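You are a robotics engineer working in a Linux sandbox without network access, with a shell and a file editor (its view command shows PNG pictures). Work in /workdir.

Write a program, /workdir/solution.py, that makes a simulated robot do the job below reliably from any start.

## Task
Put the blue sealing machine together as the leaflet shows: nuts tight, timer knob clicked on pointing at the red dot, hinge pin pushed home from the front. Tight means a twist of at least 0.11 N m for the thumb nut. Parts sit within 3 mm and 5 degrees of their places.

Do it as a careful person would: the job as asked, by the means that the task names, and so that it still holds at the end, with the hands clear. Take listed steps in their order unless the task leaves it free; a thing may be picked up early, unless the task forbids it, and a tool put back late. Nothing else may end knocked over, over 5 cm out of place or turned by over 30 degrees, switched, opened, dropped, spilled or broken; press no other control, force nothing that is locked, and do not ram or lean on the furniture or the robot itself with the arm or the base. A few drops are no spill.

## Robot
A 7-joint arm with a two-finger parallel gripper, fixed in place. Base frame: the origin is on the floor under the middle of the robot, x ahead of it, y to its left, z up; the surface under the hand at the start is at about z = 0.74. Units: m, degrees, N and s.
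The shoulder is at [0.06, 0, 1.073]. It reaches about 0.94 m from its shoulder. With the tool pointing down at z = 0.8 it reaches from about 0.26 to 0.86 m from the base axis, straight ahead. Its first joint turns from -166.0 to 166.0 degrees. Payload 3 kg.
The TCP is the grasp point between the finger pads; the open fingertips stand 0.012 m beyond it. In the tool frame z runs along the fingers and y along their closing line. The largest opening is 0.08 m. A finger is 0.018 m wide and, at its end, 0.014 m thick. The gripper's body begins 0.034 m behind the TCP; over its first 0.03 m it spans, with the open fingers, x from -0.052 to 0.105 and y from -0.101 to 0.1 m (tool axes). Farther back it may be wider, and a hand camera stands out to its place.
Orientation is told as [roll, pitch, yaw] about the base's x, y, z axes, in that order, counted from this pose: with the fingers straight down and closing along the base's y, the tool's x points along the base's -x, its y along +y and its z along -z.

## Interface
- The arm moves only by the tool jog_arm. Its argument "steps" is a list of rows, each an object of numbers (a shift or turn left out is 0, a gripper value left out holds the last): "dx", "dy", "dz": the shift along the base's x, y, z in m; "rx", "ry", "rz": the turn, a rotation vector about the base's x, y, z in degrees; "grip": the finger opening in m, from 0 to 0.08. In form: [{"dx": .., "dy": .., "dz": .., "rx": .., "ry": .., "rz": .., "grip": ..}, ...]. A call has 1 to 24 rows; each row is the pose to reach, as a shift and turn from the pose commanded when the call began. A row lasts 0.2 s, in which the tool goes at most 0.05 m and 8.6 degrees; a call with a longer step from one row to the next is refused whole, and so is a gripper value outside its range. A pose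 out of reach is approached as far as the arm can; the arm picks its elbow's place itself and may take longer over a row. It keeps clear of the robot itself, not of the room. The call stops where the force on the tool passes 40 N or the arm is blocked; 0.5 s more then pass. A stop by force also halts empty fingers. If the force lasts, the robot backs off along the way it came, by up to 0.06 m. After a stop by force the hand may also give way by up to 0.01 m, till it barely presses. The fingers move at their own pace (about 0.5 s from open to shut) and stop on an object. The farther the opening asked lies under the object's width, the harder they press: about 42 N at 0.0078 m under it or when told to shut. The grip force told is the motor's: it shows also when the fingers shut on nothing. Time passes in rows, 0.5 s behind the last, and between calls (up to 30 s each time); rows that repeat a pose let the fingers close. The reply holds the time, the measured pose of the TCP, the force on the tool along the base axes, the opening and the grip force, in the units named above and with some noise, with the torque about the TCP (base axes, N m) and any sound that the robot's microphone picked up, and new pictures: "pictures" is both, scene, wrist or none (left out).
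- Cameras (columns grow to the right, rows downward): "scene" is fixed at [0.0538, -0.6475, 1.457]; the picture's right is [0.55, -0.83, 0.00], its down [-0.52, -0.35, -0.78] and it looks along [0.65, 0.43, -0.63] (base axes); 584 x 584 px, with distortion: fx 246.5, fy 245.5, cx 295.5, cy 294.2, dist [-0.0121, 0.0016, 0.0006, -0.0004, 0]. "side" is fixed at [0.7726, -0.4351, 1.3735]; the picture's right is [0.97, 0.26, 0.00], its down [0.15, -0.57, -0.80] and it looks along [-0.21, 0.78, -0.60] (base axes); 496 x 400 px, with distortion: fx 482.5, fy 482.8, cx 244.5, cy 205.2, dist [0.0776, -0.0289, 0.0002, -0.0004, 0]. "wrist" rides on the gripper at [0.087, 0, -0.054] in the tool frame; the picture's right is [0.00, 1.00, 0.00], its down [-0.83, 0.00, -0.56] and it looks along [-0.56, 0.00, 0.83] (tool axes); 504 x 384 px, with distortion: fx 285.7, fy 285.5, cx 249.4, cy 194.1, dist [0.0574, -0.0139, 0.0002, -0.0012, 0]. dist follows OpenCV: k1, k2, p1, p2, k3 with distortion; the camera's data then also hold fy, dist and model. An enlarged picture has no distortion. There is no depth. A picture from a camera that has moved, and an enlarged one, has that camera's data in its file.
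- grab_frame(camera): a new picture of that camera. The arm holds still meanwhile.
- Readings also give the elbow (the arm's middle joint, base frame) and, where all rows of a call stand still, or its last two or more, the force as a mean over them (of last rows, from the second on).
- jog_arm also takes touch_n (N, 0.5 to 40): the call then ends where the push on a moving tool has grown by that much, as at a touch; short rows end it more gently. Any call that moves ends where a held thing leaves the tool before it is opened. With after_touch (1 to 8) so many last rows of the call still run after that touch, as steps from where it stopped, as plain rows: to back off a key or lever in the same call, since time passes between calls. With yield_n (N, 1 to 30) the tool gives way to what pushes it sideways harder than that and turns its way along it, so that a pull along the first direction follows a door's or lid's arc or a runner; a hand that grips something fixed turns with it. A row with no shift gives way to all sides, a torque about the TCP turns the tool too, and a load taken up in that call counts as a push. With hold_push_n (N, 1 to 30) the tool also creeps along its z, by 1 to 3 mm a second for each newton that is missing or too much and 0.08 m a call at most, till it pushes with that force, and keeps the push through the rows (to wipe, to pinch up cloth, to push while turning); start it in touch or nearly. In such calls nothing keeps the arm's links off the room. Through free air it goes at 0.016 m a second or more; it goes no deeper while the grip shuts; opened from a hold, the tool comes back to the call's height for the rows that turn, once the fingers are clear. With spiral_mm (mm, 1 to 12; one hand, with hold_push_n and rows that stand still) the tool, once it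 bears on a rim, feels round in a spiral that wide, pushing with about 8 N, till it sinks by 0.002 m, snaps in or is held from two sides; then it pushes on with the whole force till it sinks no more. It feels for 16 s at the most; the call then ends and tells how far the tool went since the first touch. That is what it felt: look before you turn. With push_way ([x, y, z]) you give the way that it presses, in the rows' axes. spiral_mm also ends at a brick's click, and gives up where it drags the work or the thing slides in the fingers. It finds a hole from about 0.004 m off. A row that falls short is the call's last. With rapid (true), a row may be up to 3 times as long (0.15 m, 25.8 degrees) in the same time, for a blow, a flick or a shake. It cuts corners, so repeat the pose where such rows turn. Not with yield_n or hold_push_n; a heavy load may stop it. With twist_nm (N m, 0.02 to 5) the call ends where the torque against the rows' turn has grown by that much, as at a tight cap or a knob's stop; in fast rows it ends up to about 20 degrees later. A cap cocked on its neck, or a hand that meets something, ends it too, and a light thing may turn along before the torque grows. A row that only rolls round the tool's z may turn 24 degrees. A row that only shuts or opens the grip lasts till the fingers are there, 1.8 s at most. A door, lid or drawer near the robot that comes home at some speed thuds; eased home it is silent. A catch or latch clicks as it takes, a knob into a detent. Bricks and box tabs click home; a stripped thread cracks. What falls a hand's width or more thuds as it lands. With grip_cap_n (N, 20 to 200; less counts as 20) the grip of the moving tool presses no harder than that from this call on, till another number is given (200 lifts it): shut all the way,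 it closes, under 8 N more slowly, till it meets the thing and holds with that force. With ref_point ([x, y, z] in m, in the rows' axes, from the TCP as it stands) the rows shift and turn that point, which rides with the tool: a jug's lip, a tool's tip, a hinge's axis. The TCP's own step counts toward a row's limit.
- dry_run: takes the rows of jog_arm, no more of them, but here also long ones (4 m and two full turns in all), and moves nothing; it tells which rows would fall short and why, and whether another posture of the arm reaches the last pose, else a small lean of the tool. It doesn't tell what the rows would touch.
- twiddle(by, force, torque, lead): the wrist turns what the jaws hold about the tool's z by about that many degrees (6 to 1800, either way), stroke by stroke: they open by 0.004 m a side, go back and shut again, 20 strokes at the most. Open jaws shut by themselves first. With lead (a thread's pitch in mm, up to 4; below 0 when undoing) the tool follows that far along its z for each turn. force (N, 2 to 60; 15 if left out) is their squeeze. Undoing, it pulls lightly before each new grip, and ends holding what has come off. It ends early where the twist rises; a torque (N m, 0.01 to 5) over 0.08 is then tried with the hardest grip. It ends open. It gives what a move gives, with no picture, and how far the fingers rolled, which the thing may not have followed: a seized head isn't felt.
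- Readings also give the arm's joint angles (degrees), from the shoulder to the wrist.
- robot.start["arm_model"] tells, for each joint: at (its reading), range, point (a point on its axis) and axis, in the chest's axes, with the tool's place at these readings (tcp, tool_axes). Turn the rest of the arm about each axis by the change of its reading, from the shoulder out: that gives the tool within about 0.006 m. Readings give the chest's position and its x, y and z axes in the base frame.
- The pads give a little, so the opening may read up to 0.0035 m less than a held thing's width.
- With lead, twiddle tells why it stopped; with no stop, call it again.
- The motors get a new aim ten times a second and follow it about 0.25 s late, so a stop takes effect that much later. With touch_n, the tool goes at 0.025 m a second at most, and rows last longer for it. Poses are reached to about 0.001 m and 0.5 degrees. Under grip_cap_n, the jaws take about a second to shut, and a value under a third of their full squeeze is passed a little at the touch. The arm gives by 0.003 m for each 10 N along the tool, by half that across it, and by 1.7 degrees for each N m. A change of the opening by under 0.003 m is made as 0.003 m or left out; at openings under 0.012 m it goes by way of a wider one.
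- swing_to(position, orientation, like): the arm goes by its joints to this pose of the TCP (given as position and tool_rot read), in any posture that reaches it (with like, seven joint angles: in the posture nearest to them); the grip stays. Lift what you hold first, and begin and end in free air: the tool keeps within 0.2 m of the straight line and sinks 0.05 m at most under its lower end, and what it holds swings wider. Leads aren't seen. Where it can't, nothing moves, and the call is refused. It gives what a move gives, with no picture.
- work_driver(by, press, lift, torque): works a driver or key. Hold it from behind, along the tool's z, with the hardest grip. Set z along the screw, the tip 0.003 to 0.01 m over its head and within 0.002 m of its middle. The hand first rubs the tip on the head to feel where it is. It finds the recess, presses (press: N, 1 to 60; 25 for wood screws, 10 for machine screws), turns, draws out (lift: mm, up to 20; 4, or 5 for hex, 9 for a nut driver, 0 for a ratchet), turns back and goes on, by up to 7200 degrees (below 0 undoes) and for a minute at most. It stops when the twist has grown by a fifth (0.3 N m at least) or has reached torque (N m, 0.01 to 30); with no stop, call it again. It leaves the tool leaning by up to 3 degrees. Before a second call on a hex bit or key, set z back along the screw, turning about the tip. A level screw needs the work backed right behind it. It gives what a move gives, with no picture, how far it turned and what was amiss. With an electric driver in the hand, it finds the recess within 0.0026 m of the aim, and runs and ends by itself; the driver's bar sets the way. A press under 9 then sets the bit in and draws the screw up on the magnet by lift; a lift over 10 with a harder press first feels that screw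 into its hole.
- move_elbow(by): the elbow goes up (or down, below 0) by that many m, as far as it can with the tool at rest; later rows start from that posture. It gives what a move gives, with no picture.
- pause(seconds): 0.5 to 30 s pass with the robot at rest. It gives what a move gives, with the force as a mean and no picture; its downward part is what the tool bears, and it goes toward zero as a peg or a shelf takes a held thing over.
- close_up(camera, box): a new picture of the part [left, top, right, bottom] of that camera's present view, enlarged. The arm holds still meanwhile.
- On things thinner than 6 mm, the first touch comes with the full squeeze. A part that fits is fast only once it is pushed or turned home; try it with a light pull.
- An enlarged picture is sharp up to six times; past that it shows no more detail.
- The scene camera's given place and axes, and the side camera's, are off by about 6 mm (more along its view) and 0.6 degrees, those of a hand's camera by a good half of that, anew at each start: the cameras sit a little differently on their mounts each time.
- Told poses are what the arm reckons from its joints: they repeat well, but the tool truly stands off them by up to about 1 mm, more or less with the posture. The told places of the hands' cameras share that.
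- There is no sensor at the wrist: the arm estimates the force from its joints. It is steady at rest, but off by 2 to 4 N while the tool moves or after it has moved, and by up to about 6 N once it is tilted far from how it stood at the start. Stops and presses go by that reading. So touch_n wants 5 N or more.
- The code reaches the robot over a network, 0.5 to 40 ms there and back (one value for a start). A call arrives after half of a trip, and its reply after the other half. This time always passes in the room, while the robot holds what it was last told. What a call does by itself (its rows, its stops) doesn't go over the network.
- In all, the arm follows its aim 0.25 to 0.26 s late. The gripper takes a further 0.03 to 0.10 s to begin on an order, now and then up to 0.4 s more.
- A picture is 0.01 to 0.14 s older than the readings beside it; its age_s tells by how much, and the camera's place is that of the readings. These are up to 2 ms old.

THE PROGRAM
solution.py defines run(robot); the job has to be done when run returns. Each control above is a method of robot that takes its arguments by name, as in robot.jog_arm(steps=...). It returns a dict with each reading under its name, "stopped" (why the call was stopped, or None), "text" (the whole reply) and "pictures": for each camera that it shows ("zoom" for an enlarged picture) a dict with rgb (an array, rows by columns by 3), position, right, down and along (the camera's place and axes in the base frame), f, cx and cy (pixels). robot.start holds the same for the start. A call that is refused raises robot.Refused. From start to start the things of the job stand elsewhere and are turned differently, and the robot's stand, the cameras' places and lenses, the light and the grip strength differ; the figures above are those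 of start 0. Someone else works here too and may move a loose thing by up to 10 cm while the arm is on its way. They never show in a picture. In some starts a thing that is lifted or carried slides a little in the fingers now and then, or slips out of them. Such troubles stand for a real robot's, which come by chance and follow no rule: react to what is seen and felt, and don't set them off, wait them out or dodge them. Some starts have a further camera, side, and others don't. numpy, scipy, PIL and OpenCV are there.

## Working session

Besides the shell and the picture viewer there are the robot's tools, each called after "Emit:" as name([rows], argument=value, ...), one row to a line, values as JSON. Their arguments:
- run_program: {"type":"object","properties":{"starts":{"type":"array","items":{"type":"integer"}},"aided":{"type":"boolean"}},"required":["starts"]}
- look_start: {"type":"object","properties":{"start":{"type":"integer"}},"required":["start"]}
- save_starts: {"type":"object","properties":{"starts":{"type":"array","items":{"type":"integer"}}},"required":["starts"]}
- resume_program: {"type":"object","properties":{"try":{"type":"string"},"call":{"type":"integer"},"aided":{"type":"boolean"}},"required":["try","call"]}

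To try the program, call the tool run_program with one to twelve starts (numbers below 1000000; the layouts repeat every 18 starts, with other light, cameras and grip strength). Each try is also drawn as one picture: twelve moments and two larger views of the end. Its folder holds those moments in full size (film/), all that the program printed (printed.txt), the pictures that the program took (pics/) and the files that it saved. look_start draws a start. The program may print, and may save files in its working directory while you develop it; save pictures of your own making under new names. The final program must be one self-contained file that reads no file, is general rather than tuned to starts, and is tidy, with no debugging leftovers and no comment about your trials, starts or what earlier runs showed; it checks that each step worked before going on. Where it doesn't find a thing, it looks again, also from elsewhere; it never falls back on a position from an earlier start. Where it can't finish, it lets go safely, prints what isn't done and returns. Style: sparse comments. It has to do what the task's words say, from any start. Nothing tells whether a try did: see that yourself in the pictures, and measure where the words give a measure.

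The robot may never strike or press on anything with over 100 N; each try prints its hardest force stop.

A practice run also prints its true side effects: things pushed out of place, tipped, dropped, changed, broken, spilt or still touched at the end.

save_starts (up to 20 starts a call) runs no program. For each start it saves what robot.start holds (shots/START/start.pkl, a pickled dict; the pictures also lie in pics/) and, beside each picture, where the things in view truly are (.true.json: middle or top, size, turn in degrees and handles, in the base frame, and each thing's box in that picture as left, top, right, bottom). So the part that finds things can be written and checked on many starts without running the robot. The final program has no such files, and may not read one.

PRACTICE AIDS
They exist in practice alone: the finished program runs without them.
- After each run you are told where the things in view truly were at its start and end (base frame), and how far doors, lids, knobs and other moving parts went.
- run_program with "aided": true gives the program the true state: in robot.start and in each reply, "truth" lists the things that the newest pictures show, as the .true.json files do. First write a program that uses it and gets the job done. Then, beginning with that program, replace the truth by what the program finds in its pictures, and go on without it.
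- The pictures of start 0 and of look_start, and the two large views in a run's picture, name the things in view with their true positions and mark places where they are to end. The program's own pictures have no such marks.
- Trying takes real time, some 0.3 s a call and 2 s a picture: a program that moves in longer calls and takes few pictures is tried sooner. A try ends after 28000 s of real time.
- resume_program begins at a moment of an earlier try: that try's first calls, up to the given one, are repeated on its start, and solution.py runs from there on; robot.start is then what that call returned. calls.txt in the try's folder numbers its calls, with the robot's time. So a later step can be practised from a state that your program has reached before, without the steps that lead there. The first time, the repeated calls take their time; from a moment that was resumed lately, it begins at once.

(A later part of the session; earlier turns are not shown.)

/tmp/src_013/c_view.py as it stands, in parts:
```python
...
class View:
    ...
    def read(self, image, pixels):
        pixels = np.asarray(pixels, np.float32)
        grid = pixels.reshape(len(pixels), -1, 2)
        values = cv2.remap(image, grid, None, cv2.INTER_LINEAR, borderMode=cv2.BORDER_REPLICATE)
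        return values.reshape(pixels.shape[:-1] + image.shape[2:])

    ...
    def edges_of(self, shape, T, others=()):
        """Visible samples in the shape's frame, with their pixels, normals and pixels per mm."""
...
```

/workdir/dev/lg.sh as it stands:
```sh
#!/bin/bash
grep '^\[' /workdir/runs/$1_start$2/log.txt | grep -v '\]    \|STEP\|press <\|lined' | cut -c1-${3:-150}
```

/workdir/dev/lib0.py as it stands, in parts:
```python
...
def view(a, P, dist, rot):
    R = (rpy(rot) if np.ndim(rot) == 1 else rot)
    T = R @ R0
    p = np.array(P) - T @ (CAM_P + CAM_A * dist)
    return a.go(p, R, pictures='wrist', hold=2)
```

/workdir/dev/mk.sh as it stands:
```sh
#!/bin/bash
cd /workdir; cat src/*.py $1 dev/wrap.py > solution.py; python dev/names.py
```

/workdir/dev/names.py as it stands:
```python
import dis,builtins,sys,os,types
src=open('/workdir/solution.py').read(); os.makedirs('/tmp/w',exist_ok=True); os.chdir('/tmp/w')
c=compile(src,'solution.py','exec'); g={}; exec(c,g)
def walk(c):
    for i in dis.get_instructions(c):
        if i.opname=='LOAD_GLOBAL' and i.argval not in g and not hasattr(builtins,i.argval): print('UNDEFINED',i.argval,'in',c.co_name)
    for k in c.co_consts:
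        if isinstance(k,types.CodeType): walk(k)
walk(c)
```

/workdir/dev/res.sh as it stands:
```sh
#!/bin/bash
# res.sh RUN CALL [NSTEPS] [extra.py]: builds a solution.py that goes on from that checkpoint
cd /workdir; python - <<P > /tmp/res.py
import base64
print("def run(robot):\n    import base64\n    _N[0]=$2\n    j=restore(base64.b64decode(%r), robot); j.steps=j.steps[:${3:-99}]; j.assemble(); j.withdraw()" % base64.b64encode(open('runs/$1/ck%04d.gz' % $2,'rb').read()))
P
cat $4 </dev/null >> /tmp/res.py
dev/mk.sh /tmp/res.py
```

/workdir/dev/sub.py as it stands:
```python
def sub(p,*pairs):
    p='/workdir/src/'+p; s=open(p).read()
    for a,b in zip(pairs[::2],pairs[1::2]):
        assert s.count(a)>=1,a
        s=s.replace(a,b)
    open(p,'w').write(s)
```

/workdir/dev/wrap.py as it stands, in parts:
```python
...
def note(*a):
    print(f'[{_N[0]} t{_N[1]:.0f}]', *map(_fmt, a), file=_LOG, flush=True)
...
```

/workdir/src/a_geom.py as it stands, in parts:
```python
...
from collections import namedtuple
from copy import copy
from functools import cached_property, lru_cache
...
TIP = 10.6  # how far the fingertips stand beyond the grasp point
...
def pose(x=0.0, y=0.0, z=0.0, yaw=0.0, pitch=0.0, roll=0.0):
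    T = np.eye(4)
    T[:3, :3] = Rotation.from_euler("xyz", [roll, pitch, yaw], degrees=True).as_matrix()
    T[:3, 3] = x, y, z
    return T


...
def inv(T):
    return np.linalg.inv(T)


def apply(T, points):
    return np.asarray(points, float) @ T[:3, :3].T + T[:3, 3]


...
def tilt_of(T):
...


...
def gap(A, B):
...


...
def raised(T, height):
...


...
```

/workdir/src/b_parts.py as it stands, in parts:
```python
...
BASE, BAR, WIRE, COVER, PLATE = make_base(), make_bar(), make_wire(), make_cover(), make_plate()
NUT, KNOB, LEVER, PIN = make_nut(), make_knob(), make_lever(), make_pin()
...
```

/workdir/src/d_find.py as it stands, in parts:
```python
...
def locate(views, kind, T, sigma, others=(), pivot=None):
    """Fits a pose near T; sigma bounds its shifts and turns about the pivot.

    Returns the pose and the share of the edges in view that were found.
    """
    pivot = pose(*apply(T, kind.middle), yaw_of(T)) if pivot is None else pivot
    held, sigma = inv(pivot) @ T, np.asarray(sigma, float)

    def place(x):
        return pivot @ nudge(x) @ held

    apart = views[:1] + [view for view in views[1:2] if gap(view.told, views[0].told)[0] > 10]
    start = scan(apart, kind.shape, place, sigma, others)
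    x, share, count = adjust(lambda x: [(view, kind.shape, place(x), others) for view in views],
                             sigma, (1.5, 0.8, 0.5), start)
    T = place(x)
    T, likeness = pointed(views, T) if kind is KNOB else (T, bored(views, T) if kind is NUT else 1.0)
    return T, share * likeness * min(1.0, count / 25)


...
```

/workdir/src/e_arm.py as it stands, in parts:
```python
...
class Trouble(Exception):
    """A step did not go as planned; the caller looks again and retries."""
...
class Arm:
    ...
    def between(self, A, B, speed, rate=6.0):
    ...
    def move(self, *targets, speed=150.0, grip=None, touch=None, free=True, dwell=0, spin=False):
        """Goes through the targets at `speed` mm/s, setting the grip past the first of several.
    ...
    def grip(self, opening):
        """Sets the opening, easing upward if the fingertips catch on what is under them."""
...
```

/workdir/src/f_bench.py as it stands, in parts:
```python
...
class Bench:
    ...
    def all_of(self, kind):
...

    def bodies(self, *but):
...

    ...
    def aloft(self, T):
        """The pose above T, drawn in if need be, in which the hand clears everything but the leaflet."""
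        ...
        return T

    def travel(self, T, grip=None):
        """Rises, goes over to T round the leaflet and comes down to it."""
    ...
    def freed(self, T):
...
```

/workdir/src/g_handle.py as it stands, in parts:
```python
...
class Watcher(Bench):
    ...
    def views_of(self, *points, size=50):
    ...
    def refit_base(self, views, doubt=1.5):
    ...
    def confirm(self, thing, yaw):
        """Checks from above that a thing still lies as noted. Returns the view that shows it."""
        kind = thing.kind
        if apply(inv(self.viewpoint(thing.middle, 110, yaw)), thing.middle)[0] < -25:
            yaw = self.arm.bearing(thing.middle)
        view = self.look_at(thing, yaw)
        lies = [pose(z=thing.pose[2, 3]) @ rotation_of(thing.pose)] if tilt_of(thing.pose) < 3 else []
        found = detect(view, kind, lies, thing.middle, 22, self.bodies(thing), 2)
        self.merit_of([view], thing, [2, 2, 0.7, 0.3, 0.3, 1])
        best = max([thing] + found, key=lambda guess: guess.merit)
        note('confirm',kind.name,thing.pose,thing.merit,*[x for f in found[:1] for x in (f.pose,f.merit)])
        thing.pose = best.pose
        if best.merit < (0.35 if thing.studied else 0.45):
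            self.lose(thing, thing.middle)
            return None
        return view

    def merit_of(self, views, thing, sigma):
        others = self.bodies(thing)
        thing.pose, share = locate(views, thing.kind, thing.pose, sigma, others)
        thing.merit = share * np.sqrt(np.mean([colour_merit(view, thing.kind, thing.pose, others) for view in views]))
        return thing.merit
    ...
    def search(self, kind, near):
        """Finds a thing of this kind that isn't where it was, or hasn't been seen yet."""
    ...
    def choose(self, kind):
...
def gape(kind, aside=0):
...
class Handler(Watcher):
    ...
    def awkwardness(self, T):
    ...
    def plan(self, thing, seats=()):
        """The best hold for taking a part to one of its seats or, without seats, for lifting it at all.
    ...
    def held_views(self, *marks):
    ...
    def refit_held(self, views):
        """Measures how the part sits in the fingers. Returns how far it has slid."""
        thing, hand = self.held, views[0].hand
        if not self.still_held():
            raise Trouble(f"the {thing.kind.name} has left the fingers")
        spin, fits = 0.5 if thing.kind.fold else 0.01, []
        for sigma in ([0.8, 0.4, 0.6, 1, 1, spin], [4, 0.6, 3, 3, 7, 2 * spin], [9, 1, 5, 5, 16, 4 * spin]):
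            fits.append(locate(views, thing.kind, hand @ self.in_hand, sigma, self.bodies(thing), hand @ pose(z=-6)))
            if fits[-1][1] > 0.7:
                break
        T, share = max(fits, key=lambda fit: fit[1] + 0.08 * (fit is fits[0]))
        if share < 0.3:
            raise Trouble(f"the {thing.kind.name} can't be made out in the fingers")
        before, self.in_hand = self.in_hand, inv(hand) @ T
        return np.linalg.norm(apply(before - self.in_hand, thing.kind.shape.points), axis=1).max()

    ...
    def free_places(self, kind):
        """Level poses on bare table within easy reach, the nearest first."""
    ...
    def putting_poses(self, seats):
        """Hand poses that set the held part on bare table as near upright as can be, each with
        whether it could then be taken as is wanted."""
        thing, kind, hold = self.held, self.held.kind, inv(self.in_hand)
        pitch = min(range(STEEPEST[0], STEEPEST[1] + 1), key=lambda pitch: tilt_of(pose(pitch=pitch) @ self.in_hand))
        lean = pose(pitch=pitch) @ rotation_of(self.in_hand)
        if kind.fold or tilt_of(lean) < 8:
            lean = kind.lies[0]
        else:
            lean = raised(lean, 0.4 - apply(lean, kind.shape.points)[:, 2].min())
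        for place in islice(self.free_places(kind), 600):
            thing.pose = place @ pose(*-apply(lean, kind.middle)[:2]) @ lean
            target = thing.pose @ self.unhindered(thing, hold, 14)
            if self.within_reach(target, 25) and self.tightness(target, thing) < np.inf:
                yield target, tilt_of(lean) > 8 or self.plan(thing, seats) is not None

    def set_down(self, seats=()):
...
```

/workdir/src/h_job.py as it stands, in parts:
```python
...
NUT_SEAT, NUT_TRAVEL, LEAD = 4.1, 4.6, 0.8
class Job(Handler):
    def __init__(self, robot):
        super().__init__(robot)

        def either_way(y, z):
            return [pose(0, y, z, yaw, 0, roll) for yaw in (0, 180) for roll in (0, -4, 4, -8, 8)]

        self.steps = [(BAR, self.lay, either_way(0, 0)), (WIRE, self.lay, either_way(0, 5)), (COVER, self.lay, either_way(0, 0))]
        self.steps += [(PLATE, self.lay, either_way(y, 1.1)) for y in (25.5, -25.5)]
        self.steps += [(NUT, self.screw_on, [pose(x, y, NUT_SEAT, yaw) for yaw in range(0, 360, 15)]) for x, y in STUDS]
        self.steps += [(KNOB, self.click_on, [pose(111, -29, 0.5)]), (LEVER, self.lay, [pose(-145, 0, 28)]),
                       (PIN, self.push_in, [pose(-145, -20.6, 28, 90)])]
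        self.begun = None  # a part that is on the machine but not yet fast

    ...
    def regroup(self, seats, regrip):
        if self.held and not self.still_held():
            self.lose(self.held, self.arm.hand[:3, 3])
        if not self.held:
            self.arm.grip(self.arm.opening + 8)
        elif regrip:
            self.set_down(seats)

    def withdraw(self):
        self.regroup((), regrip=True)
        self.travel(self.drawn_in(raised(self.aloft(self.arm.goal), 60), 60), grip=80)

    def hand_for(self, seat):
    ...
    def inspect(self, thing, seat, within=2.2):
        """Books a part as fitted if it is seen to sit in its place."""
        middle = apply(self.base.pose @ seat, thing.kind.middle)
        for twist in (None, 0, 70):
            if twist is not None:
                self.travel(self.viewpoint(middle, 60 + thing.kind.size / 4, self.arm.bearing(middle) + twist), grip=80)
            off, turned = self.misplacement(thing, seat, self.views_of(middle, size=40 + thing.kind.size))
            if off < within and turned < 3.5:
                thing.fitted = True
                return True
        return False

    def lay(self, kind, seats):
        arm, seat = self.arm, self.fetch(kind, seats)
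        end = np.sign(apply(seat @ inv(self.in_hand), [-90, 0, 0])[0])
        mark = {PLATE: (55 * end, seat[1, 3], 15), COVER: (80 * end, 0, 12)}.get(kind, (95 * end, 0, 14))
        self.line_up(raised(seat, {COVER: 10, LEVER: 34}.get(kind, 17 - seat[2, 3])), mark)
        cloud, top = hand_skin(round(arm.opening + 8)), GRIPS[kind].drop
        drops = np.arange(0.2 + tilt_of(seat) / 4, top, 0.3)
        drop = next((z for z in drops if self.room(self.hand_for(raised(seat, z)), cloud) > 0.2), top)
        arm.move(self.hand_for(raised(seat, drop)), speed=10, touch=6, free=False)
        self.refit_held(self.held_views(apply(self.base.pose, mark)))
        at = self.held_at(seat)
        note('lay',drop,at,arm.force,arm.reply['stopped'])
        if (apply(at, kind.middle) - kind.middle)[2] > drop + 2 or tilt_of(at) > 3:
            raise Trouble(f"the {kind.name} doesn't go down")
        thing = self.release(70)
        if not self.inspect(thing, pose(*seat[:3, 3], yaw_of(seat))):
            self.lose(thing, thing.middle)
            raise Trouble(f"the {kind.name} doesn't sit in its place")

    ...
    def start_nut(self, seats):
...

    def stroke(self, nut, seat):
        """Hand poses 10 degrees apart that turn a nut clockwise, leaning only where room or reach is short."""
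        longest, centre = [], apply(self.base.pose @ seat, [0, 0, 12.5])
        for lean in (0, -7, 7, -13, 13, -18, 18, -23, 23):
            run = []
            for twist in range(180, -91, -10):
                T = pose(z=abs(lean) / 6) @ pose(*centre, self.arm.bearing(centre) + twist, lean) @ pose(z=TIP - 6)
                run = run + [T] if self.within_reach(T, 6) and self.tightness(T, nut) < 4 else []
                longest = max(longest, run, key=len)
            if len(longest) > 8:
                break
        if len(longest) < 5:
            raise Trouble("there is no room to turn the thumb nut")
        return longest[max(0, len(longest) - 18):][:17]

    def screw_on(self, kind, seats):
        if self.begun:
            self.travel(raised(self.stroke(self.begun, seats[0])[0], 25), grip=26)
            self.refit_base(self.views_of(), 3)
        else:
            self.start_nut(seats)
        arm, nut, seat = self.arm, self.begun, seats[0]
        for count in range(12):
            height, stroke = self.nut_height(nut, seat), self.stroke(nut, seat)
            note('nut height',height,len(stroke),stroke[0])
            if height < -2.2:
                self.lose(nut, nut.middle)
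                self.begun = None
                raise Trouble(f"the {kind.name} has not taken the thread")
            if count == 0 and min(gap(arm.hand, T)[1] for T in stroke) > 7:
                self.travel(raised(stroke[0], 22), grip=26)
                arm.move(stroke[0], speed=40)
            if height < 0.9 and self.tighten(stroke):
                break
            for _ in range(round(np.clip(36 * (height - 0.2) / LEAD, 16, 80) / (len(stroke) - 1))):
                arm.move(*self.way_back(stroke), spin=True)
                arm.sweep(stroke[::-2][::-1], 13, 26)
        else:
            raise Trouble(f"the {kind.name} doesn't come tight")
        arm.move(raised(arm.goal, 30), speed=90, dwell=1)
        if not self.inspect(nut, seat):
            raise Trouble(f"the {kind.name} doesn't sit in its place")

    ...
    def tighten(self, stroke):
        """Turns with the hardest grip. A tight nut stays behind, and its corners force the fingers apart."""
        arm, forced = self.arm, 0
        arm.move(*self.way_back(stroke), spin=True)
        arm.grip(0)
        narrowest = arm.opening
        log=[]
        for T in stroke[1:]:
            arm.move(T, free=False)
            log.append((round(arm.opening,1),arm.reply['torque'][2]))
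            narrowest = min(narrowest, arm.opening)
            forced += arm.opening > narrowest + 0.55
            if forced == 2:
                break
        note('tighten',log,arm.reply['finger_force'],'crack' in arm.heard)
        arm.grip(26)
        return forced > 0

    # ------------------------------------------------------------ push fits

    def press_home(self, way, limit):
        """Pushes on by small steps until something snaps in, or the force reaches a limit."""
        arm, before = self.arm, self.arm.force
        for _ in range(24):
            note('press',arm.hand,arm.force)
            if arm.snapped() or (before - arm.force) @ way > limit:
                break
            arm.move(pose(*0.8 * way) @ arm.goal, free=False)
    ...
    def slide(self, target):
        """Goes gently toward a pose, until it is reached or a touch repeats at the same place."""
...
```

```bash
cd /workdir; grep '^\[\([6-9][0-9]\) ' runs/021_start55/log.txt | cut -c1-170 | head -40;  grep '^\[\(1[2-4][0-9]\) ' runs/021_start59/log.txt | cut -c1-170 | head -24; grep -h 'hardest' runs/021_start49/replies.txt | head -1 | cut -c1-300; dev/lg.sh 021 49 | grep -A9 'confirm press' | head -14; dev/lg.sh 021 42 | head -16
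```

```text
[60 t100]    refit_held wire <793.6 81.8 860.1|r0.1 p0.3 y-87.9> moved <-0.3 -0.1 0.0|r-0.0 p0.1 y0.2> 0.78
[60 t100]    refit_base base <794.5 81.1 798.3|r0.0 p0.1 y-87.9> moved <0.2 -0.3 -0.0|r0.0 p-0.0 y0.0> 0.88
[64 t101]    refit_held wire <793.9 82.2 819.9|r0.2 p2.0 y-88.1> moved <-0.5 0.1 0.2|r0.1 p1.7 y-0.2> 0.93
[64 t101]    refit_base base <794.6 81.1 798.4|r0.0 p0.1 y-87.7> moved <0.0 0.1 0.1|r-0.0 p-0.0 y0.1> 0.76
[68 t103]    refit_held wire <793.6 81.0 815.6|r0.2 p-1.1 y-87.4> moved <0.7 0.0 -0.0|r-0.1 p-1.2 y0.1> 0.87
[68 t103]    refit_base base <794.5 81.1 798.3|r0.0 p0.1 y-87.8> moved <-0.0 -0.1 -0.1|r0.0 p0.0 y-0.1> 0.82
[72 t104]    refit_held wire <794.1 81.6 815.8|r0.0 p-0.3 y-87.3> moved <0.3 -0.1 -0.0|r-0.1 p-0.6 y0.1> 0.90
[72 t104]    refit_base base <794.6 81.1 798.3|r0.0 p0.1 y-87.7> moved <0.0 0.1 0.0|r-0.0 p0.0 y0.2> 0.71
[75 t107] lined <0.3 -0.3 0.4|r-0.0 p0.1 y0.3> slack 68.41
[79 t109]    refit_held wire <794.3 81.9 808.4|r0.0 p1.5 y-87.8> moved <-0.7 0.2 0.1|r0.0 p1.1 y-0.3> 0.86
[79 t109] lay 5.00 <-0.1 0.4 4.8|r-0.0 p1.3 y-0.2> [ 0.5 -0.5 -0.2] None
[83 t111]    refit_base base <795.0 81.2 798.5|r0.0 p0.1 y-87.9> moved <-0.1 0.4 0.1|r0.0 p0.1 y-0.2> 0.85
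[83 t111]    misplacement wire <795.0 81.2 803.5|r0.0 p0.1 y-87.9> moved <0.0 0.0 0.0|r-0.0 p0.0 y-0.0> 0.00
[83 t111] INSPECT heating wire <0.0 0.0 0.0|r-0.0 p0.0 y-0.0> 0.00
[86 t116]    refit_base base <794.9 81.3 798.1|r0.1 p0.1 y-87.9> moved <-0.1 -0.2 -0.4|r0.0 p-0.0 y0.0> 0.81
[86 t116]    misplacement wire <794.9 81.2 803.1|r0.1 p0.1 y-87.9> moved <-0.0 0.0 0.0|r-0.0 p0.0 y-0.0> 0.00
[86 t116] INSPECT heating wire <-0.0 0.0 0.0|r-0.0 p0.0 y-0.0> 0.00
[89 t120]    refit_base base <794.8 81.6 798.2|r0.1 p0.2 y-88.0> moved <-0.3 -0.1 0.1|r0.0 p0.1 y-0.1> 0.89
[89 t120]    misplacement wire <794.8 81.5 803.2|r0.1 p0.2 y-88.0> moved <-0.0 0.0 0.0|r0.0 p0.0 y0.0> 0.00
[89 t120] INSPECT heating wire <-0.0 0.0 0.0|r0.0 p0.0 y0.0> 0.00
[89 t120] TROUBLE the heating wire doesn't sit in its place
[89 t120] STEP 11 heating wire
[123 t162]    refit_held plate <768.0 321.6 811.2|r-0.2 p-0.5 y90.4> moved <0.4 -0.1 -0.1|r0.0 p-0.8 y0.2> 0.95
[123 t162] lay 10.40 <0.4 0.1 10.5|r-0.1 p-0.8 y0.2> [-0.5  0.1  0.4] None
[127 t165]    refit_base base <742.7 321.1 800.2|r0.1 p-0.2 y-90.1> moved <-0.2 0.4 0.5|r-0.0 p-0.1 y-0.3> 0.78
[127 t165]    misplacement plate <768.0 320.8 801.3|r-0.1 p0.2 y90.2> moved <-0.2 0.2 -0.0|r0.0 p-0.0 y0.4> 0.86
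[127 t165] INSPECT clamp plate <-0.2 0.2 -0.0|r0.0 p-0.0 y0.4> 0.86
[127 t165] STEP 8 clamp plate
[129 t172]    merit_of plate <566.9 684.6 753.8|r-0.0 p-0.0 y170.2> moved <-0.1 -1.1 0.0|r-0.0 p-0.0 y-0.1> 0.82
[129 t172] confirm clamp plate <566.9 684.6 753.8|r-0.0 p-0.0 y170.2> 0.82 <566.9 684.6 753.8|r0.0 p-0.0 y170.2> 0.84
[132 t175]    take plate <567.1 684.5 753.5|r0.0 p0.1 y170.2> moved <-0.3 0.1 -0.4|r0.0 p0.1 y0.0> 0.82
[135 t179] take clamp plate hold <26.8 0.0 10.0|r0.0 p-27.0 y180.0> 24 err <0.1 -0.1 0.2|r-0.0 p-0.0 y-0.1> 23.10 30.10 slack 10.87
[139 t184]    refit_held plate <717.1 322.9 862.7|r3.4 p-1.0 y-90.4> moved <-1.2 -0.3 0.8|r-0.4 p-0.5 y0.1> 0.47
[139 t184]    refit_held plate <718.3 328.6 862.2|r4.0 p-0.5 y-91.9> moved <-6.9 0.9 0.2|r0.2 p-0.0 y-1.5> 0.82
[139 t184]    refit_base base <742.7 320.5 799.7|r0.1 p-0.2 y-90.2> moved <0.6 0.1 -0.4|r0.0 p0.0 y-0.1> 0.91
[143 t186]    refit_held plate <717.4 321.5 820.4|r4.1 p-0.2 y-90.1> moved <0.0 0.1 -0.1|r-0.1 p-0.1 y-0.1> 0.93
[143 t186]    refit_base base <742.8 320.7 799.7|r0.1 p-0.2 y-90.2> moved <-0.2 0.0 -0.1|r-0.0 p-0.0 y-0.0> 0.75
[144 t188] lined <-0.1 -0.0 -0.1|r0.0 p0.1 y0.1> slack 126.82
[148 t189]    refit_held plate <717.5 321.9 812.0|r4.1 p-0.0 y-90.1> moved <-0.1 0.0 0.2|r-0.0 p0.2 y0.0> 0.61
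[148 t189]    refit_held plate <717.6 322.1 812.5|r4.4 p0.4 y-90.2> moved <-0.4 0.1 0.6|r0.4 p0.6 y-0.2> 0.70
[148 t189]    refit_held plate <718.6 319.8 792.4|r3.9 p-14.1 y-90.4> moved <1.8 -0.3 -19.4|r-0.3 p-13.9 y0.7> 0.96
[148 t189] lay 11 <1.3 0.5 -8.4|r-0.3 p-13.8 y0.8> [-0.6  0.3  2.8] None
[148 t189] TROUBLE the clamp plate doesn't go down
[148 t189] STEP 8 clamp plate
[148 t189] TROUBLE there is no room to set the clamp plate down
[148 t189] STEP 8 clamp plate
694 jog_arm {} 1 t: 851.8 | position: [0.4334, 0.2877, 0.7668] | tool_rot: [0.0, 0.1, 146.0] | wrist_force: [-2.0, -1.7, -0.1] | mean force: [-1.87, -3.43, 1.5] | torque: [0.17, -0.3, 0.07] | grip_width: 0.028 | finger_force: 25.2 | joint angles: [58.4, 26.4, -16.3, 139.6, 25.9, 16.4, -127.2] | join
[663 t800] confirm pressing arm <579.9 -61.0 761.1|r0.0 p0.0 y95.0> 0.75 <580.1 -60.8 760.6|r-0.0 p-0.0 y95.0> 0.96
[669 t808] take pressing arm hold <165.2 0.0 6.2|r0.0 p-12.0 y180.0> 0 err <0.3 -0.6 -0.2|r0.1 p-0.1 y-0.1> 28.00 24.80 slack 273.61
[669 t808] set down <403.5 396.0 767.5|r0.1 p-12.1 y-44.3> <521.6 281.0 761.5|r0.0 p0.0 y135.8>
[676 t825] confirm pressing arm <522.2 280.3 761.5|r0.0 p0.1 y135.5> 0.93 <522.2 280.3 760.6|r0.0 p0.0 y135.5> 0.95
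[679 t827] TROUBLE the pressing arm doesn't show as it should
[682 t835] candidate pressing arm <514.3 233.0 760.7|r0.0 p0.0 y146.1> 0.91
[686 t843] study pressing arm <514.0 233.4 760.7|r-0.2 p0.2 y146.1> [0.76, 0.78]
[688 t846] confirm pressing arm <513.9 233.0 760.8|r-0.2 p0.1 y146.0> 0.95 <513.9 233.0 760.9|r-0.2 p0.2 y146.0> 0.95
[696 t854] take pressing arm hold <97.0 0.0 5.6|r-0.0 p0.0 y0.0> 0 err <0.3 0.2 0.4|r0.2 p0.0 y-0.1> 28.00 25.20 slack 324.32
[711 t867] lay 0.20 <0.0 0.1 1.1|r-0.4 p0.2 y-0.3> [-0.5 -0.8 -1.5] stopped in row 18: the force on the tool changed by as much as was asked; the comm
[715 t870] INSPECT pressing arm <-0.6 -0.5 0.9|r0.1 p0.0 y-0.2> 1.00
[718 t875] confirm pin block <527.8 -132.8 767.9|r0.0 p0.1 y-22.6> 0.65
[724 t880] take pin block hold <-11.0 0.0 4.6|r0.0 p0.0 y180.0> 0 err <-0.2 -0.5 0.2|r0.1 p-0.2 y-0.1> 14.40 25.20 slack 323.76
[725 t883] drawn [-0.3 -2.3 -0.3]
[22 t37] calib [ 1.08  0.24 -1.84 -0.06 -0.02  0.19] [ 0.25  0.07 -0.04] 0.88 [0.92, 0.84, 0.98, 0.89, 0.79, 0.86, 0.74] <756.5 40.5 798.3|r-0.0 p-0.0
[22 t37] wall 1699 [0. 1.] 545.90
[22 t37] wall 1106 [1.   0.01] 1045.00
[22 t37] wall 207 [ 0.69 -0.72] 1046.75
[24 t62] confirm insulating bar <732.8 402.7 752.0|r0.0 p-0.0 y157.2> 0.71 <732.7 402.9 751.5|r0.0 p-0.0 y157.2> 0.72
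[24 t62] TROUBLE the insulating bar can't be taken as it lies
[27 t73] candidate insulating bar <732.6 403.1 751.5|r0.0 p-0.0 y157.2> 0.71
[31 t83] study insulating bar <732.7 403.2 751.4|r-0.2 p-0.2 y157.3> [0.84, 0.0, 0.84, 0.0]
[33 t87] confirm insulating bar <732.7 403.1 751.5|r-0.2 p-0.2 y157.3> 0.71 <732.7 403.1 751.6|r-0.2 p-0.2 y157.3> 0.71
[33 t87] TROUBLE the insulating bar can't be taken as it lies
[36 t97] candidate insulating bar <732.4 403.0 751.4|r-0.0 p-0.0 y157.2> 0.70
[40 t107] study insulating bar <732.7 403.1 751.3|r-0.2 p0.1 y157.2> [0.85, 0.03, 0.84, 0.04]
[42 t112] confirm insulating bar <732.9 403.0 751.2|r-0.2 p0.1 y157.2> 0.71 <732.9 403.0 751.2|r-0.2 p0.1 y157.2> 0.71
[42 t112] TROUBLE the insulating bar can't be taken as it lies
[45 t122] candidate insulating bar <732.6 402.9 751.4|r0.0 p-0.0 y157.2> 0.69
[49 t132] study insulating bar <732.8 403.2 751.4|r-1.0 p-0.0 y157.2> [0.84, 0.04, 0.82, 0.0]
```

```bash
cd /workdir; for s in 49 48 44; do grep -h 'tighten' runs/021_start$s/log.txt | sed 's/np.float64//g; s/[()]//g; s/, /,/g' | cut -c1-260; done; grep 'nut height' runs/021_start44/log.txt | sed -n 6,12p;  grep 'nut height' runs/021_start61/log.txt | sed -n 6,10p; grep -h 'slip on\|feel' runs/021_*/log.txt | awk '{print $3,$4,$7}' | cut -d'|' -f1 | sort | uniq -c | awk '{printf "%s;",$0}' | tr -s ' '
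```

```text
[257 t315] tighten [17.2,0.24,17.2,0.17,17.2,0.12,17.2,0.11,17.2,0.18,17.2,0.13,17.2,0.14,17.2,0.03,17.2,0.15,17.2,0.19,17.2,0.22,17.2,0.19,16.8,0.12,16.4,-0.03,16.0,0.15,16.0,0.12] 25.00 False
[271 t331] tighten [16.8,0.04,16.0,0.05,16.0,0.43,16.8,0.4,17.2,0.26] 24.70 False
[377 t460] tighten [17.2,-0.01,17.2,-0.01,17.2,0.01,17.2,0.04,17.2,0.18,17.2,0.14,17.2,0.19,17.2,0.16,17.2,0.1,17.2,0.21,17.2,0.04,17.2,0.11,17.2,0.13,16.8,0.02,16.0,0.11,16.0,0.11] 25.00 False
[392 t476] tighten [17.2,0.18,16.4,-0.09,16.0,0.17,16.4,0.29,16.8,0.09,17.2,0.05] 25.00 False
[497 t611] tighten [17.2,0.07,17.2,-0.06,17.2,0.14,17.2,0.09,17.2,0.02,17.2,0.09,17.2,0.01,17.2,0.03,17.2,0.13,17.2,0.05,17.2,-0.01,17.2,0.16,17.2,0.15,16.8,0.17,16.0,-0.05,16.0,0.09] 25.10 False
[512 t627] tighten [16.8,0.12,16.4,0.03,16.0,0.03,16.4,0.36,17.2,0.05,17.2,0.14] 25.10 False
[618 t754] tighten [17.2,0.19,17.2,0.16,17.2,0.15,17.2,0.15,17.2,0.12,17.2,0.07,17.2,0.08,17.2,0.16,17.2,0.19,17.2,0.12,17.2,0.16,16.8,0.05,16.0,0.07,16.0,0.25,16.0,0.21,16.8,0.36] 25.60 False
[269 t336] tighten [16.2,-0.06,16.2,0.05,16.2,0.16,16.2,0.16,16.2,0.07,16.2,0.06,16.2,0.04,16.2,0.0,16.2,-0.06,16.2,0.2,16.2,0.04,16.2,0.06,16.2,0.11,16.2,0.12,16.2,0.17,16.2,0.06] 23.90 False
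[284 t352] tighten [16.9,0.1,16.2,0.09,16.2,0.24,16.2,0.16,16.9,0.11,17.3,-0.03] 23.40 False
[388 t478] tighten [17.3,0.13,17.3,0.19,17.3,0.18,17.3,0.22,17.3,0.19,17.3,0.19,17.3,0.09,17.3,0.13,17.3,0.22,17.3,0.21,17.3,0.1,17.3,0.14,17.3,0.16,16.9,0.07,16.2,0.05,16.2,0.38] 24.20 False
[403 t496] tighten [16.9,0.05,16.2,-0.01,16.2,0.31,16.6,0.25,17.3,0.24,17.3,0.07] 23.80 False
[500 t616] tighten [16.2,0.03,16.2,0.26,16.6,0.31,17.3,0.05,17.3,0.12] 24.10 False
[600 t733] tighten [16.2,0.13,16.2,0.13,16.2,0.09,16.2,0.13,16.2,-0.08,16.2,0.21,16.2,0.08,16.2,0.09,16.2,0.13,16.2,-0.02,16.2,0.02,16.2,0.12,16.2,0.09,16.2,0.03,16.2,0.09,16.2,0.06] 23.90 False
[615 t749] tighten [16.6,0.14,16.2,0.37,16.2,0.32,16.6,0.28,17.3,0.2,17.3,0.05] 24.40 False
[257 t324] tighten [17.0,0.02,17.0,0.05,17.0,-0.11,17.0,0.04,17.0,0.02,17.0,-0.03,17.0,0.03,17.0,-0.06,17.0,-0.03,17.0,0.04,17.0,0.09,17.0,0.05,17.0,0.16,17.0,0.29,17.0,0.04,16.6,-0.09] 42.50 False
[273 t342] tighten [16.3,0.31,16.6,0.34,17.0,0.19,16.6,0.01,15.9,-0.03,15.9,0.33,16.6,0.26] 42.80 False
[380 t477] tighten [15.9,-0.02,15.9,-0.02,15.9,0.02,15.9,-0.01,15.9,-0.1,15.9,0.09,15.9,0.02,15.9,-0.01,15.9,0.11,15.9,0.06,15.9,0.02,15.9,0.11,15.9,0.16,15.9,0.15,15.9,0.26,16.3,0.46] 43.00 False
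[394 t492] tighten [16.6,-0.09,15.9,0.13,16.3,0.44,17.0,0.16,17.0,0.2] 43.10 False
[519 t664] tighten [15.9,-0.12,15.9,-0.03,15.9,-0.01,15.9,0.11,15.9,0.12,15.9,0.03,15.9,0.03,15.9,0.11] 42.80 False
[548 t704] tighten [16.6,-0.03,16.6,0.0,16.6,-0.02,16.6,0.02,16.6,0.02,16.6,0.09,16.6,0.28,16.6,0.23] 42.60 False
[566 t726] tighten [16.3,-0.1,15.5,0.21,15.9,0.18,16.3,0.32,16.6,0.2] 43.00 False
[674 t856] tighten [17.0,0.05,17.0,0.02,17.0,0.03,17.0,0.09,17.0,0.09,17.0,0.11,17.0,-0.04,17.0,0.04,17.0,0.09,17.0,0.02,17.0,0.21,17.0,0.2,17.0,0.24,16.6,0.13,16.3,-0.02,15.9,0.26] 42.60 False
[690 t874] tighten [17.0,0.02,16.3,-0.05,15.9,0.21,15.9,0.38,16.3,0.34,16.6,0.35,17.0,0.13] 42.80 False
[304 t370] nut height 6.02 17 <778.6 320.8 819.5|r0.0 p0.0 y104.1>
[326 t403] nut height 3.31 17 <779.3 320.1 820.0|r0.0 p0.0 y104.0>
[348 t438] nut height 1.39 17 <779.8 320.2 820.3|r0.0 p0.0 y104.0>
[362 t458] nut height 0.22 17 <780.1 320.5 820.4|r0.0 p0.0 y104.0>
[387 t484] nut height -0.17 17 <780.4 320.3 820.4|r0.0 p0.0 y104.0>
[425 t519] nut height 5.16 9 <830.3 313.3 822.5|r0.0 p-13.0 y62.2>
[467 t585] nut height 2.69 9 <830.1 313.3 822.7|r0.0 p-13.0 y62.2>
[296 t356] nut height 5.10 17 <755.6 114.8 820.1|r0.0 p0.0 y89.4>
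[318 t387] nut height 3.34 17 <755.7 114.9 819.9|r0.0 p0.0 y89.4>
[340 t419] nut height 1.58 17 <755.9 115.2 819.8|r0.0 p0.0 y89.4>
[358 t445] nut height 0.28 17 <756.1 114.9 819.8|r0.0 p0.0 y89.4>
[395 t483] nut height 5.11 17 <806.8 116.2 819.9|r0.0 p0.0 y88.8>
 4 feel stopped 3:; 1 slip on 1.2; 3 slip on 1.4; 1 slip on 1.5; 1 slip on 1.6; 1 slip on 1.7; 1 slip on 1.9; 1 slip on 10.3; 1 slip on 11.9; 1 slip on 12.0; 1 slip on 2.1; 1 slip on 2.6; 5 slip on 4.7; 2 slip on 4.8; 4 slip on 4.9; 6 slip on 5.0; 4 slip on 5.1; 4 slip on 5.2; 4 slip on 5.3; 5 slip on 5.4; 2 slip on 5.5; 1 slip on 5.6; 1 slip on 5.8; 2 slip on 6.0; 1 slip on 9.8;
```

```bash
cd /workdir; python - <<'E'
exec(open('dev/sub.py').read())
sub('d_find.py','''    T = place(x)
    T, likeness''','''    shown = [sum(len(view.edges_of(kind.shape, P, others)[0]) for view in views) for P in (T, place(x))]
    share *= min(1.0, 1.3 * shown[1] / max(shown[0], 1))
    T = place(x)
    T, likeness''')
sub('g_handle.py','''            if fits[-1][1] > 0.7:
                break
        T, share = max(fits, key=lambda fit: fit[1] + 0.08 * (fit is fits[0]))
''','''            if fits[-1][1] > 0.7:
                break
        T, share = fits[np.argmax([share - 0.1 * k for k, (_, share) in enumerate(fits)])]
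''','''            return None
        return view
''','''            return None
        for other in self.things:
            if other is not thing and other.kind.fold == 180 and not other.fitted and gap(other.pose, thing.pose)[0] < 60:
                T, share = locate([view], other.kind, other.pose, [1.5, 1.5, 0.7, 0.3, 0.3, 0.5], self.bodies(other))
                other.pose = T if share > 0.45 else other.pose
        return view
''','''        if kind.fold or tilt_of(lean) < 8:
            lean = kind.lies[0]
        else:
            lean = raised(lean, 0.4 - apply(lean, kind.shape.points)[:, 2].min())
        for place in islice(self.free_places(kind), 600):
''','''        leans = [kind.lies[0]] if kind.fold or tilt_of(lean) < 8 else []
        leans.append(raised(lean, 0.4 - apply(lean, kind.shape.points)[:, 2].min()))
        for lean, place in product(leans, islice(self.free_places(kind), 600)):
''','''yield target, tilt_of(lean) > 8 or self.plan(thing, seats) is not None''','''yield target, lean is leans[0] and (tilt_of(lean) > 8 or self.plan(thing, seats) is not None)''')
sub('h_job.py','''        if not self.held:
            self.arm.grip(self.arm.opening + 8)
        elif regrip:
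            self.set_down(seats)
''','''        if not self.held:
            self.arm.grip(self.arm.opening + 8)
            return
        self.travel(self.aloft(self.arm.goal))
        with suppress(Trouble):
            self.refit_held(self.held_views())
        if regrip:
            self.set_down(seats)
''','''                thing.fitted = True
                return True
''','''                thing.pose, thing.fitted = self.base.pose @ seat, True
                return True
''','''    def lay(self, kind, seats):
        arm, seat''','''    def lay(self, kind, seats):
        if not self.held and self.lies_in_place(self.choose(kind), seats):
            return
        arm, seat''','''    def lay(self, kind, seats):
''','''    def lies_in_place(self, thing, seats):
        seat = min((seat for seat in seats if not tilt_of(seat)), key=lambda seat: gap(thing.pose, self.base.pose @ seat)[1])
        return max(gap(thing.pose, self.base.pose @ seat)) < 4 and self.inspect(thing, seat)

    def lay(self, kind, seats):
''','''apply(self.base.pose @ seat, [0, 0, 12.5])''','''apply(nut.pose, [0, 0, 14.5])''','''    def stroke(self, nut, seat):''','''    def stroke(self, nut):''',
'self.stroke(self.begun, seats[0])','self.stroke(self.begun)','self.stroke(nut, seat)','self.stroke(nut)',
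'''        arm, nut, seat = self.arm, self.begun, seats[0]
''','''        arm, nut, seat, forced = self.arm, self.begun, seats[0], 0
''','''            if height < 0.9 and self.tighten(stroke):
                break
            for _ in range(round(np.clip(36 * (height - 0.2) / LEAD, 16, 80) / (len(stroke) - 1))):
''','''            forced += self.tighten(stroke) if height < 0.9 else 0
            if forced > 1:
                break
            for _ in range(round(np.clip(36 * (height - 0.1) / LEAD, 16, 64) / (len(stroke) - 1))):
''','        return forced > 0','        return forced','for count in range(12):','for count in range(14):',
'''    # ------------------------------------------------------------ push fits
''','''    def check_cover(self, kind, seats):
        """Nothing but the plates keeps the cover from creeping lengthwise; if it has, it is slid back."""
        arm, cover = self.arm, self.all_of(kind)[0]
        holds = [pose(0, 0, 5.5 + abs(pitch) / 6, yaw, pitch) @ pose(z=TIP) for yaw in (0, 180) for pitch in (0, -6, 6)]
        hold = min(holds, key=lambda hold: self.awkwardness(cover.pose @ hold) + tilt_of(hold))
        self.travel(self.freed(raised(cover.pose @ hold, 70)), grip=gape(kind))
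        views = self.views_of(apply(cover.pose @ hold, [-80, 0, -TIP]), size=70)
        self.refit_base(views)
        T, share = locate(views, kind, cover.pose, [8, 1, 0.5, 0.3, 0.3, 0.5], self.bodies(cover))
        crept = (inv(cover.pose) @ T)[0, 3]
        note('crept',crept,share)
        if share > 0.4 and abs(crept) > 2:
            start = cover.pose @ pose(crept) @ hold
            arm.move(raised(start, 20), speed=100)
            arm.move(start, speed=20, touch=7, free=False)
            arm.grip(0)
            self.slide(cover.pose @ hold)
            note('slid',inv(cover.pose@hold)@arm.hand,arm.force,arm.opening)
            arm.grip(gape(kind))
            raise Trouble(f"the {kind.name} has crept from its place")

    # ------------------------------------------------------------ push fits
''','''        self.steps += [(KNOB, self.click_on,''','''        self.steps += [(COVER, self.check_cover, [])]
        self.steps += [(KNOB, self.click_on,''')
sub('a_geom.py','from copy import copy','from contextlib import suppress\nfrom copy import copy')
E
cat > /tmp/e.py <<'E'
_r=run
def run(robot):
    _A=Job.assemble
    def A(s):
        s.steps=[(COVER,s.check_cover,[])]
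        for t in s.all_of(COVER): t.pose=s.base.pose.copy()
        _A(s)
    Job.assemble=A
    _r(robot)
E
dev/res.sh 021_start44 694 1 /tmp/e.py
```

```text
(no output)
```

Emit:
resume_program(try="021_start44", call=694, aided=true)

```text
start 44: the program ran to its end; ended at 895 s after 14 calls; force stops 0; side effects: none; picture: runs/022_start44/film.png
truly, at the start (base frame, m): sealer base middle [0.799, 0.281, 0.788], turned -97.0 degrees; insulating bar middle [0.609, 0.618, 0.754], turned 4.0 degrees; heating wire middle [0.615, 0.527, 0.753], turned 4.0 degrees; wire cover middle [0.612, 0.572, 0.756], turned 4.0 degrees; clamp plate middle [0.606, 0.661, 0.753], turned 4.0 degrees; clamp plate middle [0.618, 0.487, 0.753], turned 4.0 degrees; pressing arm middle [0.637, 0.286, 0.755], turned -70.0 degrees; hinge pin middle [0.564, 0.074, 0.767], turned -101.0 degrees; thumb nut middle [0.665, 0.098, 0.747], turned 92.0 degrees; thumb nut middle [0.682, -0.025, 0.747], turned 137.0 degrees; thumb nut middle [0.723, 0.076, 0.747], turned 102.0 degrees; thumb nut middle [0.626, 0.106, 0.747], turned 103.0 degrees; timer knob middle [0.822, 0.041, 0.748], turned -9.0 degrees; pin block middle [0.564, 0.073, 0.761], turned -101.0 degrees; tartlet insert middle [0.575, -0.116, 0.751], turned -91.0 degrees; short divider middle [0.65, -0.116, 0.759], turned -90.0 degrees
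truly, at the end (base frame, m): sealer base middle [0.801, 0.282, 0.788], turned -97.0 degrees; insulating bar middle [0.799, 0.262, 0.8], turned 83.0 degrees; heating wire middle [0.799, 0.262, 0.804], turned 83.0 degrees; wire cover middle [0.799, 0.262, 0.802], turned 83.0 degrees; clamp plate middle [0.774, 0.265, 0.801], turned 83.0 degrees; clamp plate middle [0.825, 0.259, 0.801], turned 83.0 degrees; pressing arm middle [0.637, 0.286, 0.755], turned -70.0 degrees; hinge pin middle [0.564, 0.074, 0.767], turned -101.0 degrees; thumb nut middle [0.781, 0.32, 0.81], turned 59.0 degrees; thumb nut middle [0.831, 0.313, 0.81], turned 146.0 degrees; thumb nut middle [0.766, 0.211, 0.81], turned 75.0 degrees; thumb nut middle [0.817, 0.204, 0.81], turned 58.0 degrees; timer knob middle [0.822, 0.041, 0.748], turned -9.0 degrees; sealer leaflet middle [0.974, 0.319, 0.873], turned -90.0 degrees; pin block middle [0.564, 0.073, 0.761], turned -101.0 degrees; long divider middle [0.73, -0.116, 0.759], turned -90.0 degrees
```

```bash
cd /workdir; cut -c1-160 runs/022_start44/log.txt | head -40
```

```text
[694 t0] STEP 1 wire cover
[697 t882]    refit_base base <798.2 263.2 799.1|r0.2 p-0.1 y-97.5> moved <-0.3 0.1 -0.1|r0.0 p0.0 y0.1> 0.77
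[697 t882]    check_cover cover <797.3 250.7 799.0|r0.2 p-0.0 y-97.3> moved <12.5 0.7 -0.1|r0.0 p0.0 y0.2> 0.96
[697 t882] crept 12.51 0.96
[701 t887] slid <0.5 0.2 -0.2|r-0.2 p0.0 y-0.2> [-2.   0.8  0.6] 17.40
[702 t888] TROUBLE the wire cover has crept from its place
[702 t888] STEP 1 wire cover
[706 t892]    refit_base base <798.1 263.3 799.0|r0.2 p-0.1 y-97.5> moved <-0.0 -0.2 -0.1|r0.0 p-0.0 y-0.0> 0.78
[706 t892]    check_cover cover <798.3 262.9 799.1|r0.2 p0.0 y-97.4> moved <0.4 0.3 0.1|r-0.0 p0.1 y0.1> 0.92
[706 t892] crept 0.37 0.92
[708 t895] end 1436.72 5.95
```

```bash
cd /workdir; for f in $(grep -l 'left the tool' runs/*/replies.txt); do echo $f; grep -B1 'left the tool' $f | cut -d'|' -f1-3,7,8 | cut -c1-200; done; for d in runs/021_*; do grep -h 'refit_held' $d/log.txt | python3 -c "
import sys,re,numpy as np
o=[]
for l in sys.stdin:
    m=re.search(r'refit_held (\w+) .*moved <(\S+) (\S+) (\S+)\|r(\S+) p(\S+) y(\S+)> (\S+)',l); v=np.array(m.groups()[1:],float)
    if v[6]>.7 and (np.linalg.norm(v[:3])>2.5 or abs(v[3:5]).max()>3): o.append(l.split()[0][1:]+m[1]+str(v[:6].round().astype(int)).replace('  ',' '))
print('$d'[-2:],*o)"; done
```

```text
runs/010_start22/replies.txt
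41 jog_arm {} 1 t: 67.7 | position: [0.5738, -0.1193, 0.7609] | tool_rot: [-0.1, 0.0, -13.4] | grip_width: 0.0161 | finger_force: 29.1 
42 jog_arm {} 12 t: 68.9 | position: [0.5735, -0.1195, 0.8575] | tool_rot: [-0.1, 0.0, -13.4] | finger_force: 22.9 | joint angles: [8.7, 18.2, -20.9, 131.9, 12.1, 31.6, -8.2] 
runs/013_start17/replies.txt
509 jog_arm {} 1 t: 625.6 | position: [0.489, -0.0826, 0.7558] | tool_rot: [-0.1, -0.1, 13.5] | grip_width: 0.0161 | finger_force: 31.5 
510 jog_arm {} 14 t: 626.8 | position: [0.4892, -0.083, 0.8653] | tool_rot: [-0.2, -0.1, 13.4] | finger_force: 24.4 | joint angles: [38.5, 6.8, -47.6, 149.5, 11.1, 26.2, -32.3] 
runs/016_start5/replies.txt
103 jog_arm {} 1 t: 131.5 | position: [0.5026, 0.3076, 0.7667] | tool_rot: [-0.2, 0.4, -37.3] | grip_width: 0.0278 | finger_force: 36.9 
104 jog_arm {} 24 t: 132.7 | position: [0.5029, 0.3074, 0.8614] | tool_rot: [-0.2, 0.3, -37.3] | finger_force: 28.6 | joint angles: [33.6, 17.9, 1.1, 129.5, -0.2, 32.8, 72.1] 
runs/019_start48/replies.txt
137 jog_arm {} 1 t: 182.3 | position: [0.6884, 0.5494, 0.7623] | tool_rot: [-7.0, 21.9, 157.7] | grip_width: 0.0234 | finger_force: 24.2 
138 jog_arm {} 20 t: 183.4 | position: [0.6889, 0.5499, 0.8576] | tool_rot: [-7.2, 22.0, 157.7] | finger_force: 17.8 | joint angles: [38.4, 63.9, 9.8, 54.3, -33.4, 49.9, -98.4] 
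39
42
44 140plate[ 3 0 0 0 0 -1]
45
47 145plate[-1 0 3 0 0 0]
48 301nut[-1 -1 -2 0 0 0]
49
52
55
58 114plate[-4 0 0 0 0 0]
59 139plate[-7 1 0 0 0 -2] 148plate[ 2  0 -19  0 -14  1]
61
```

```bash
cd /workdir; cat > dev/drop.py <<'E'
_take=Job.take; _dropped=set(); _rng=np.random.default_rng(1)
def _t(s,thing,view,hold,aside):
    _take(s,thing,view,hold,aside)
    if len(s.steps) in _dropped: return
    _dropped.add(len(s.steps)); a=s.arm
    up=s.aloft(a.goal); mid=a.between(a.goal,up,10); mid=mid[int(len(mid)*_rng.uniform(.3,.6))]
    try: a.move(mid,up,speed=170,grip=a.opening+4)
    except Trouble: pass
    a.grip(0); raise Trouble('TEST the held thing left the tool')
Job.take=_t
def _s(s,kind,seats):
    s.start_nut(seats); s.arm.move(raised(s.arm.goal,30))
Job.screw_on=_s
E
dev/mk.sh dev/drop.py
```

```text
(no output)
```

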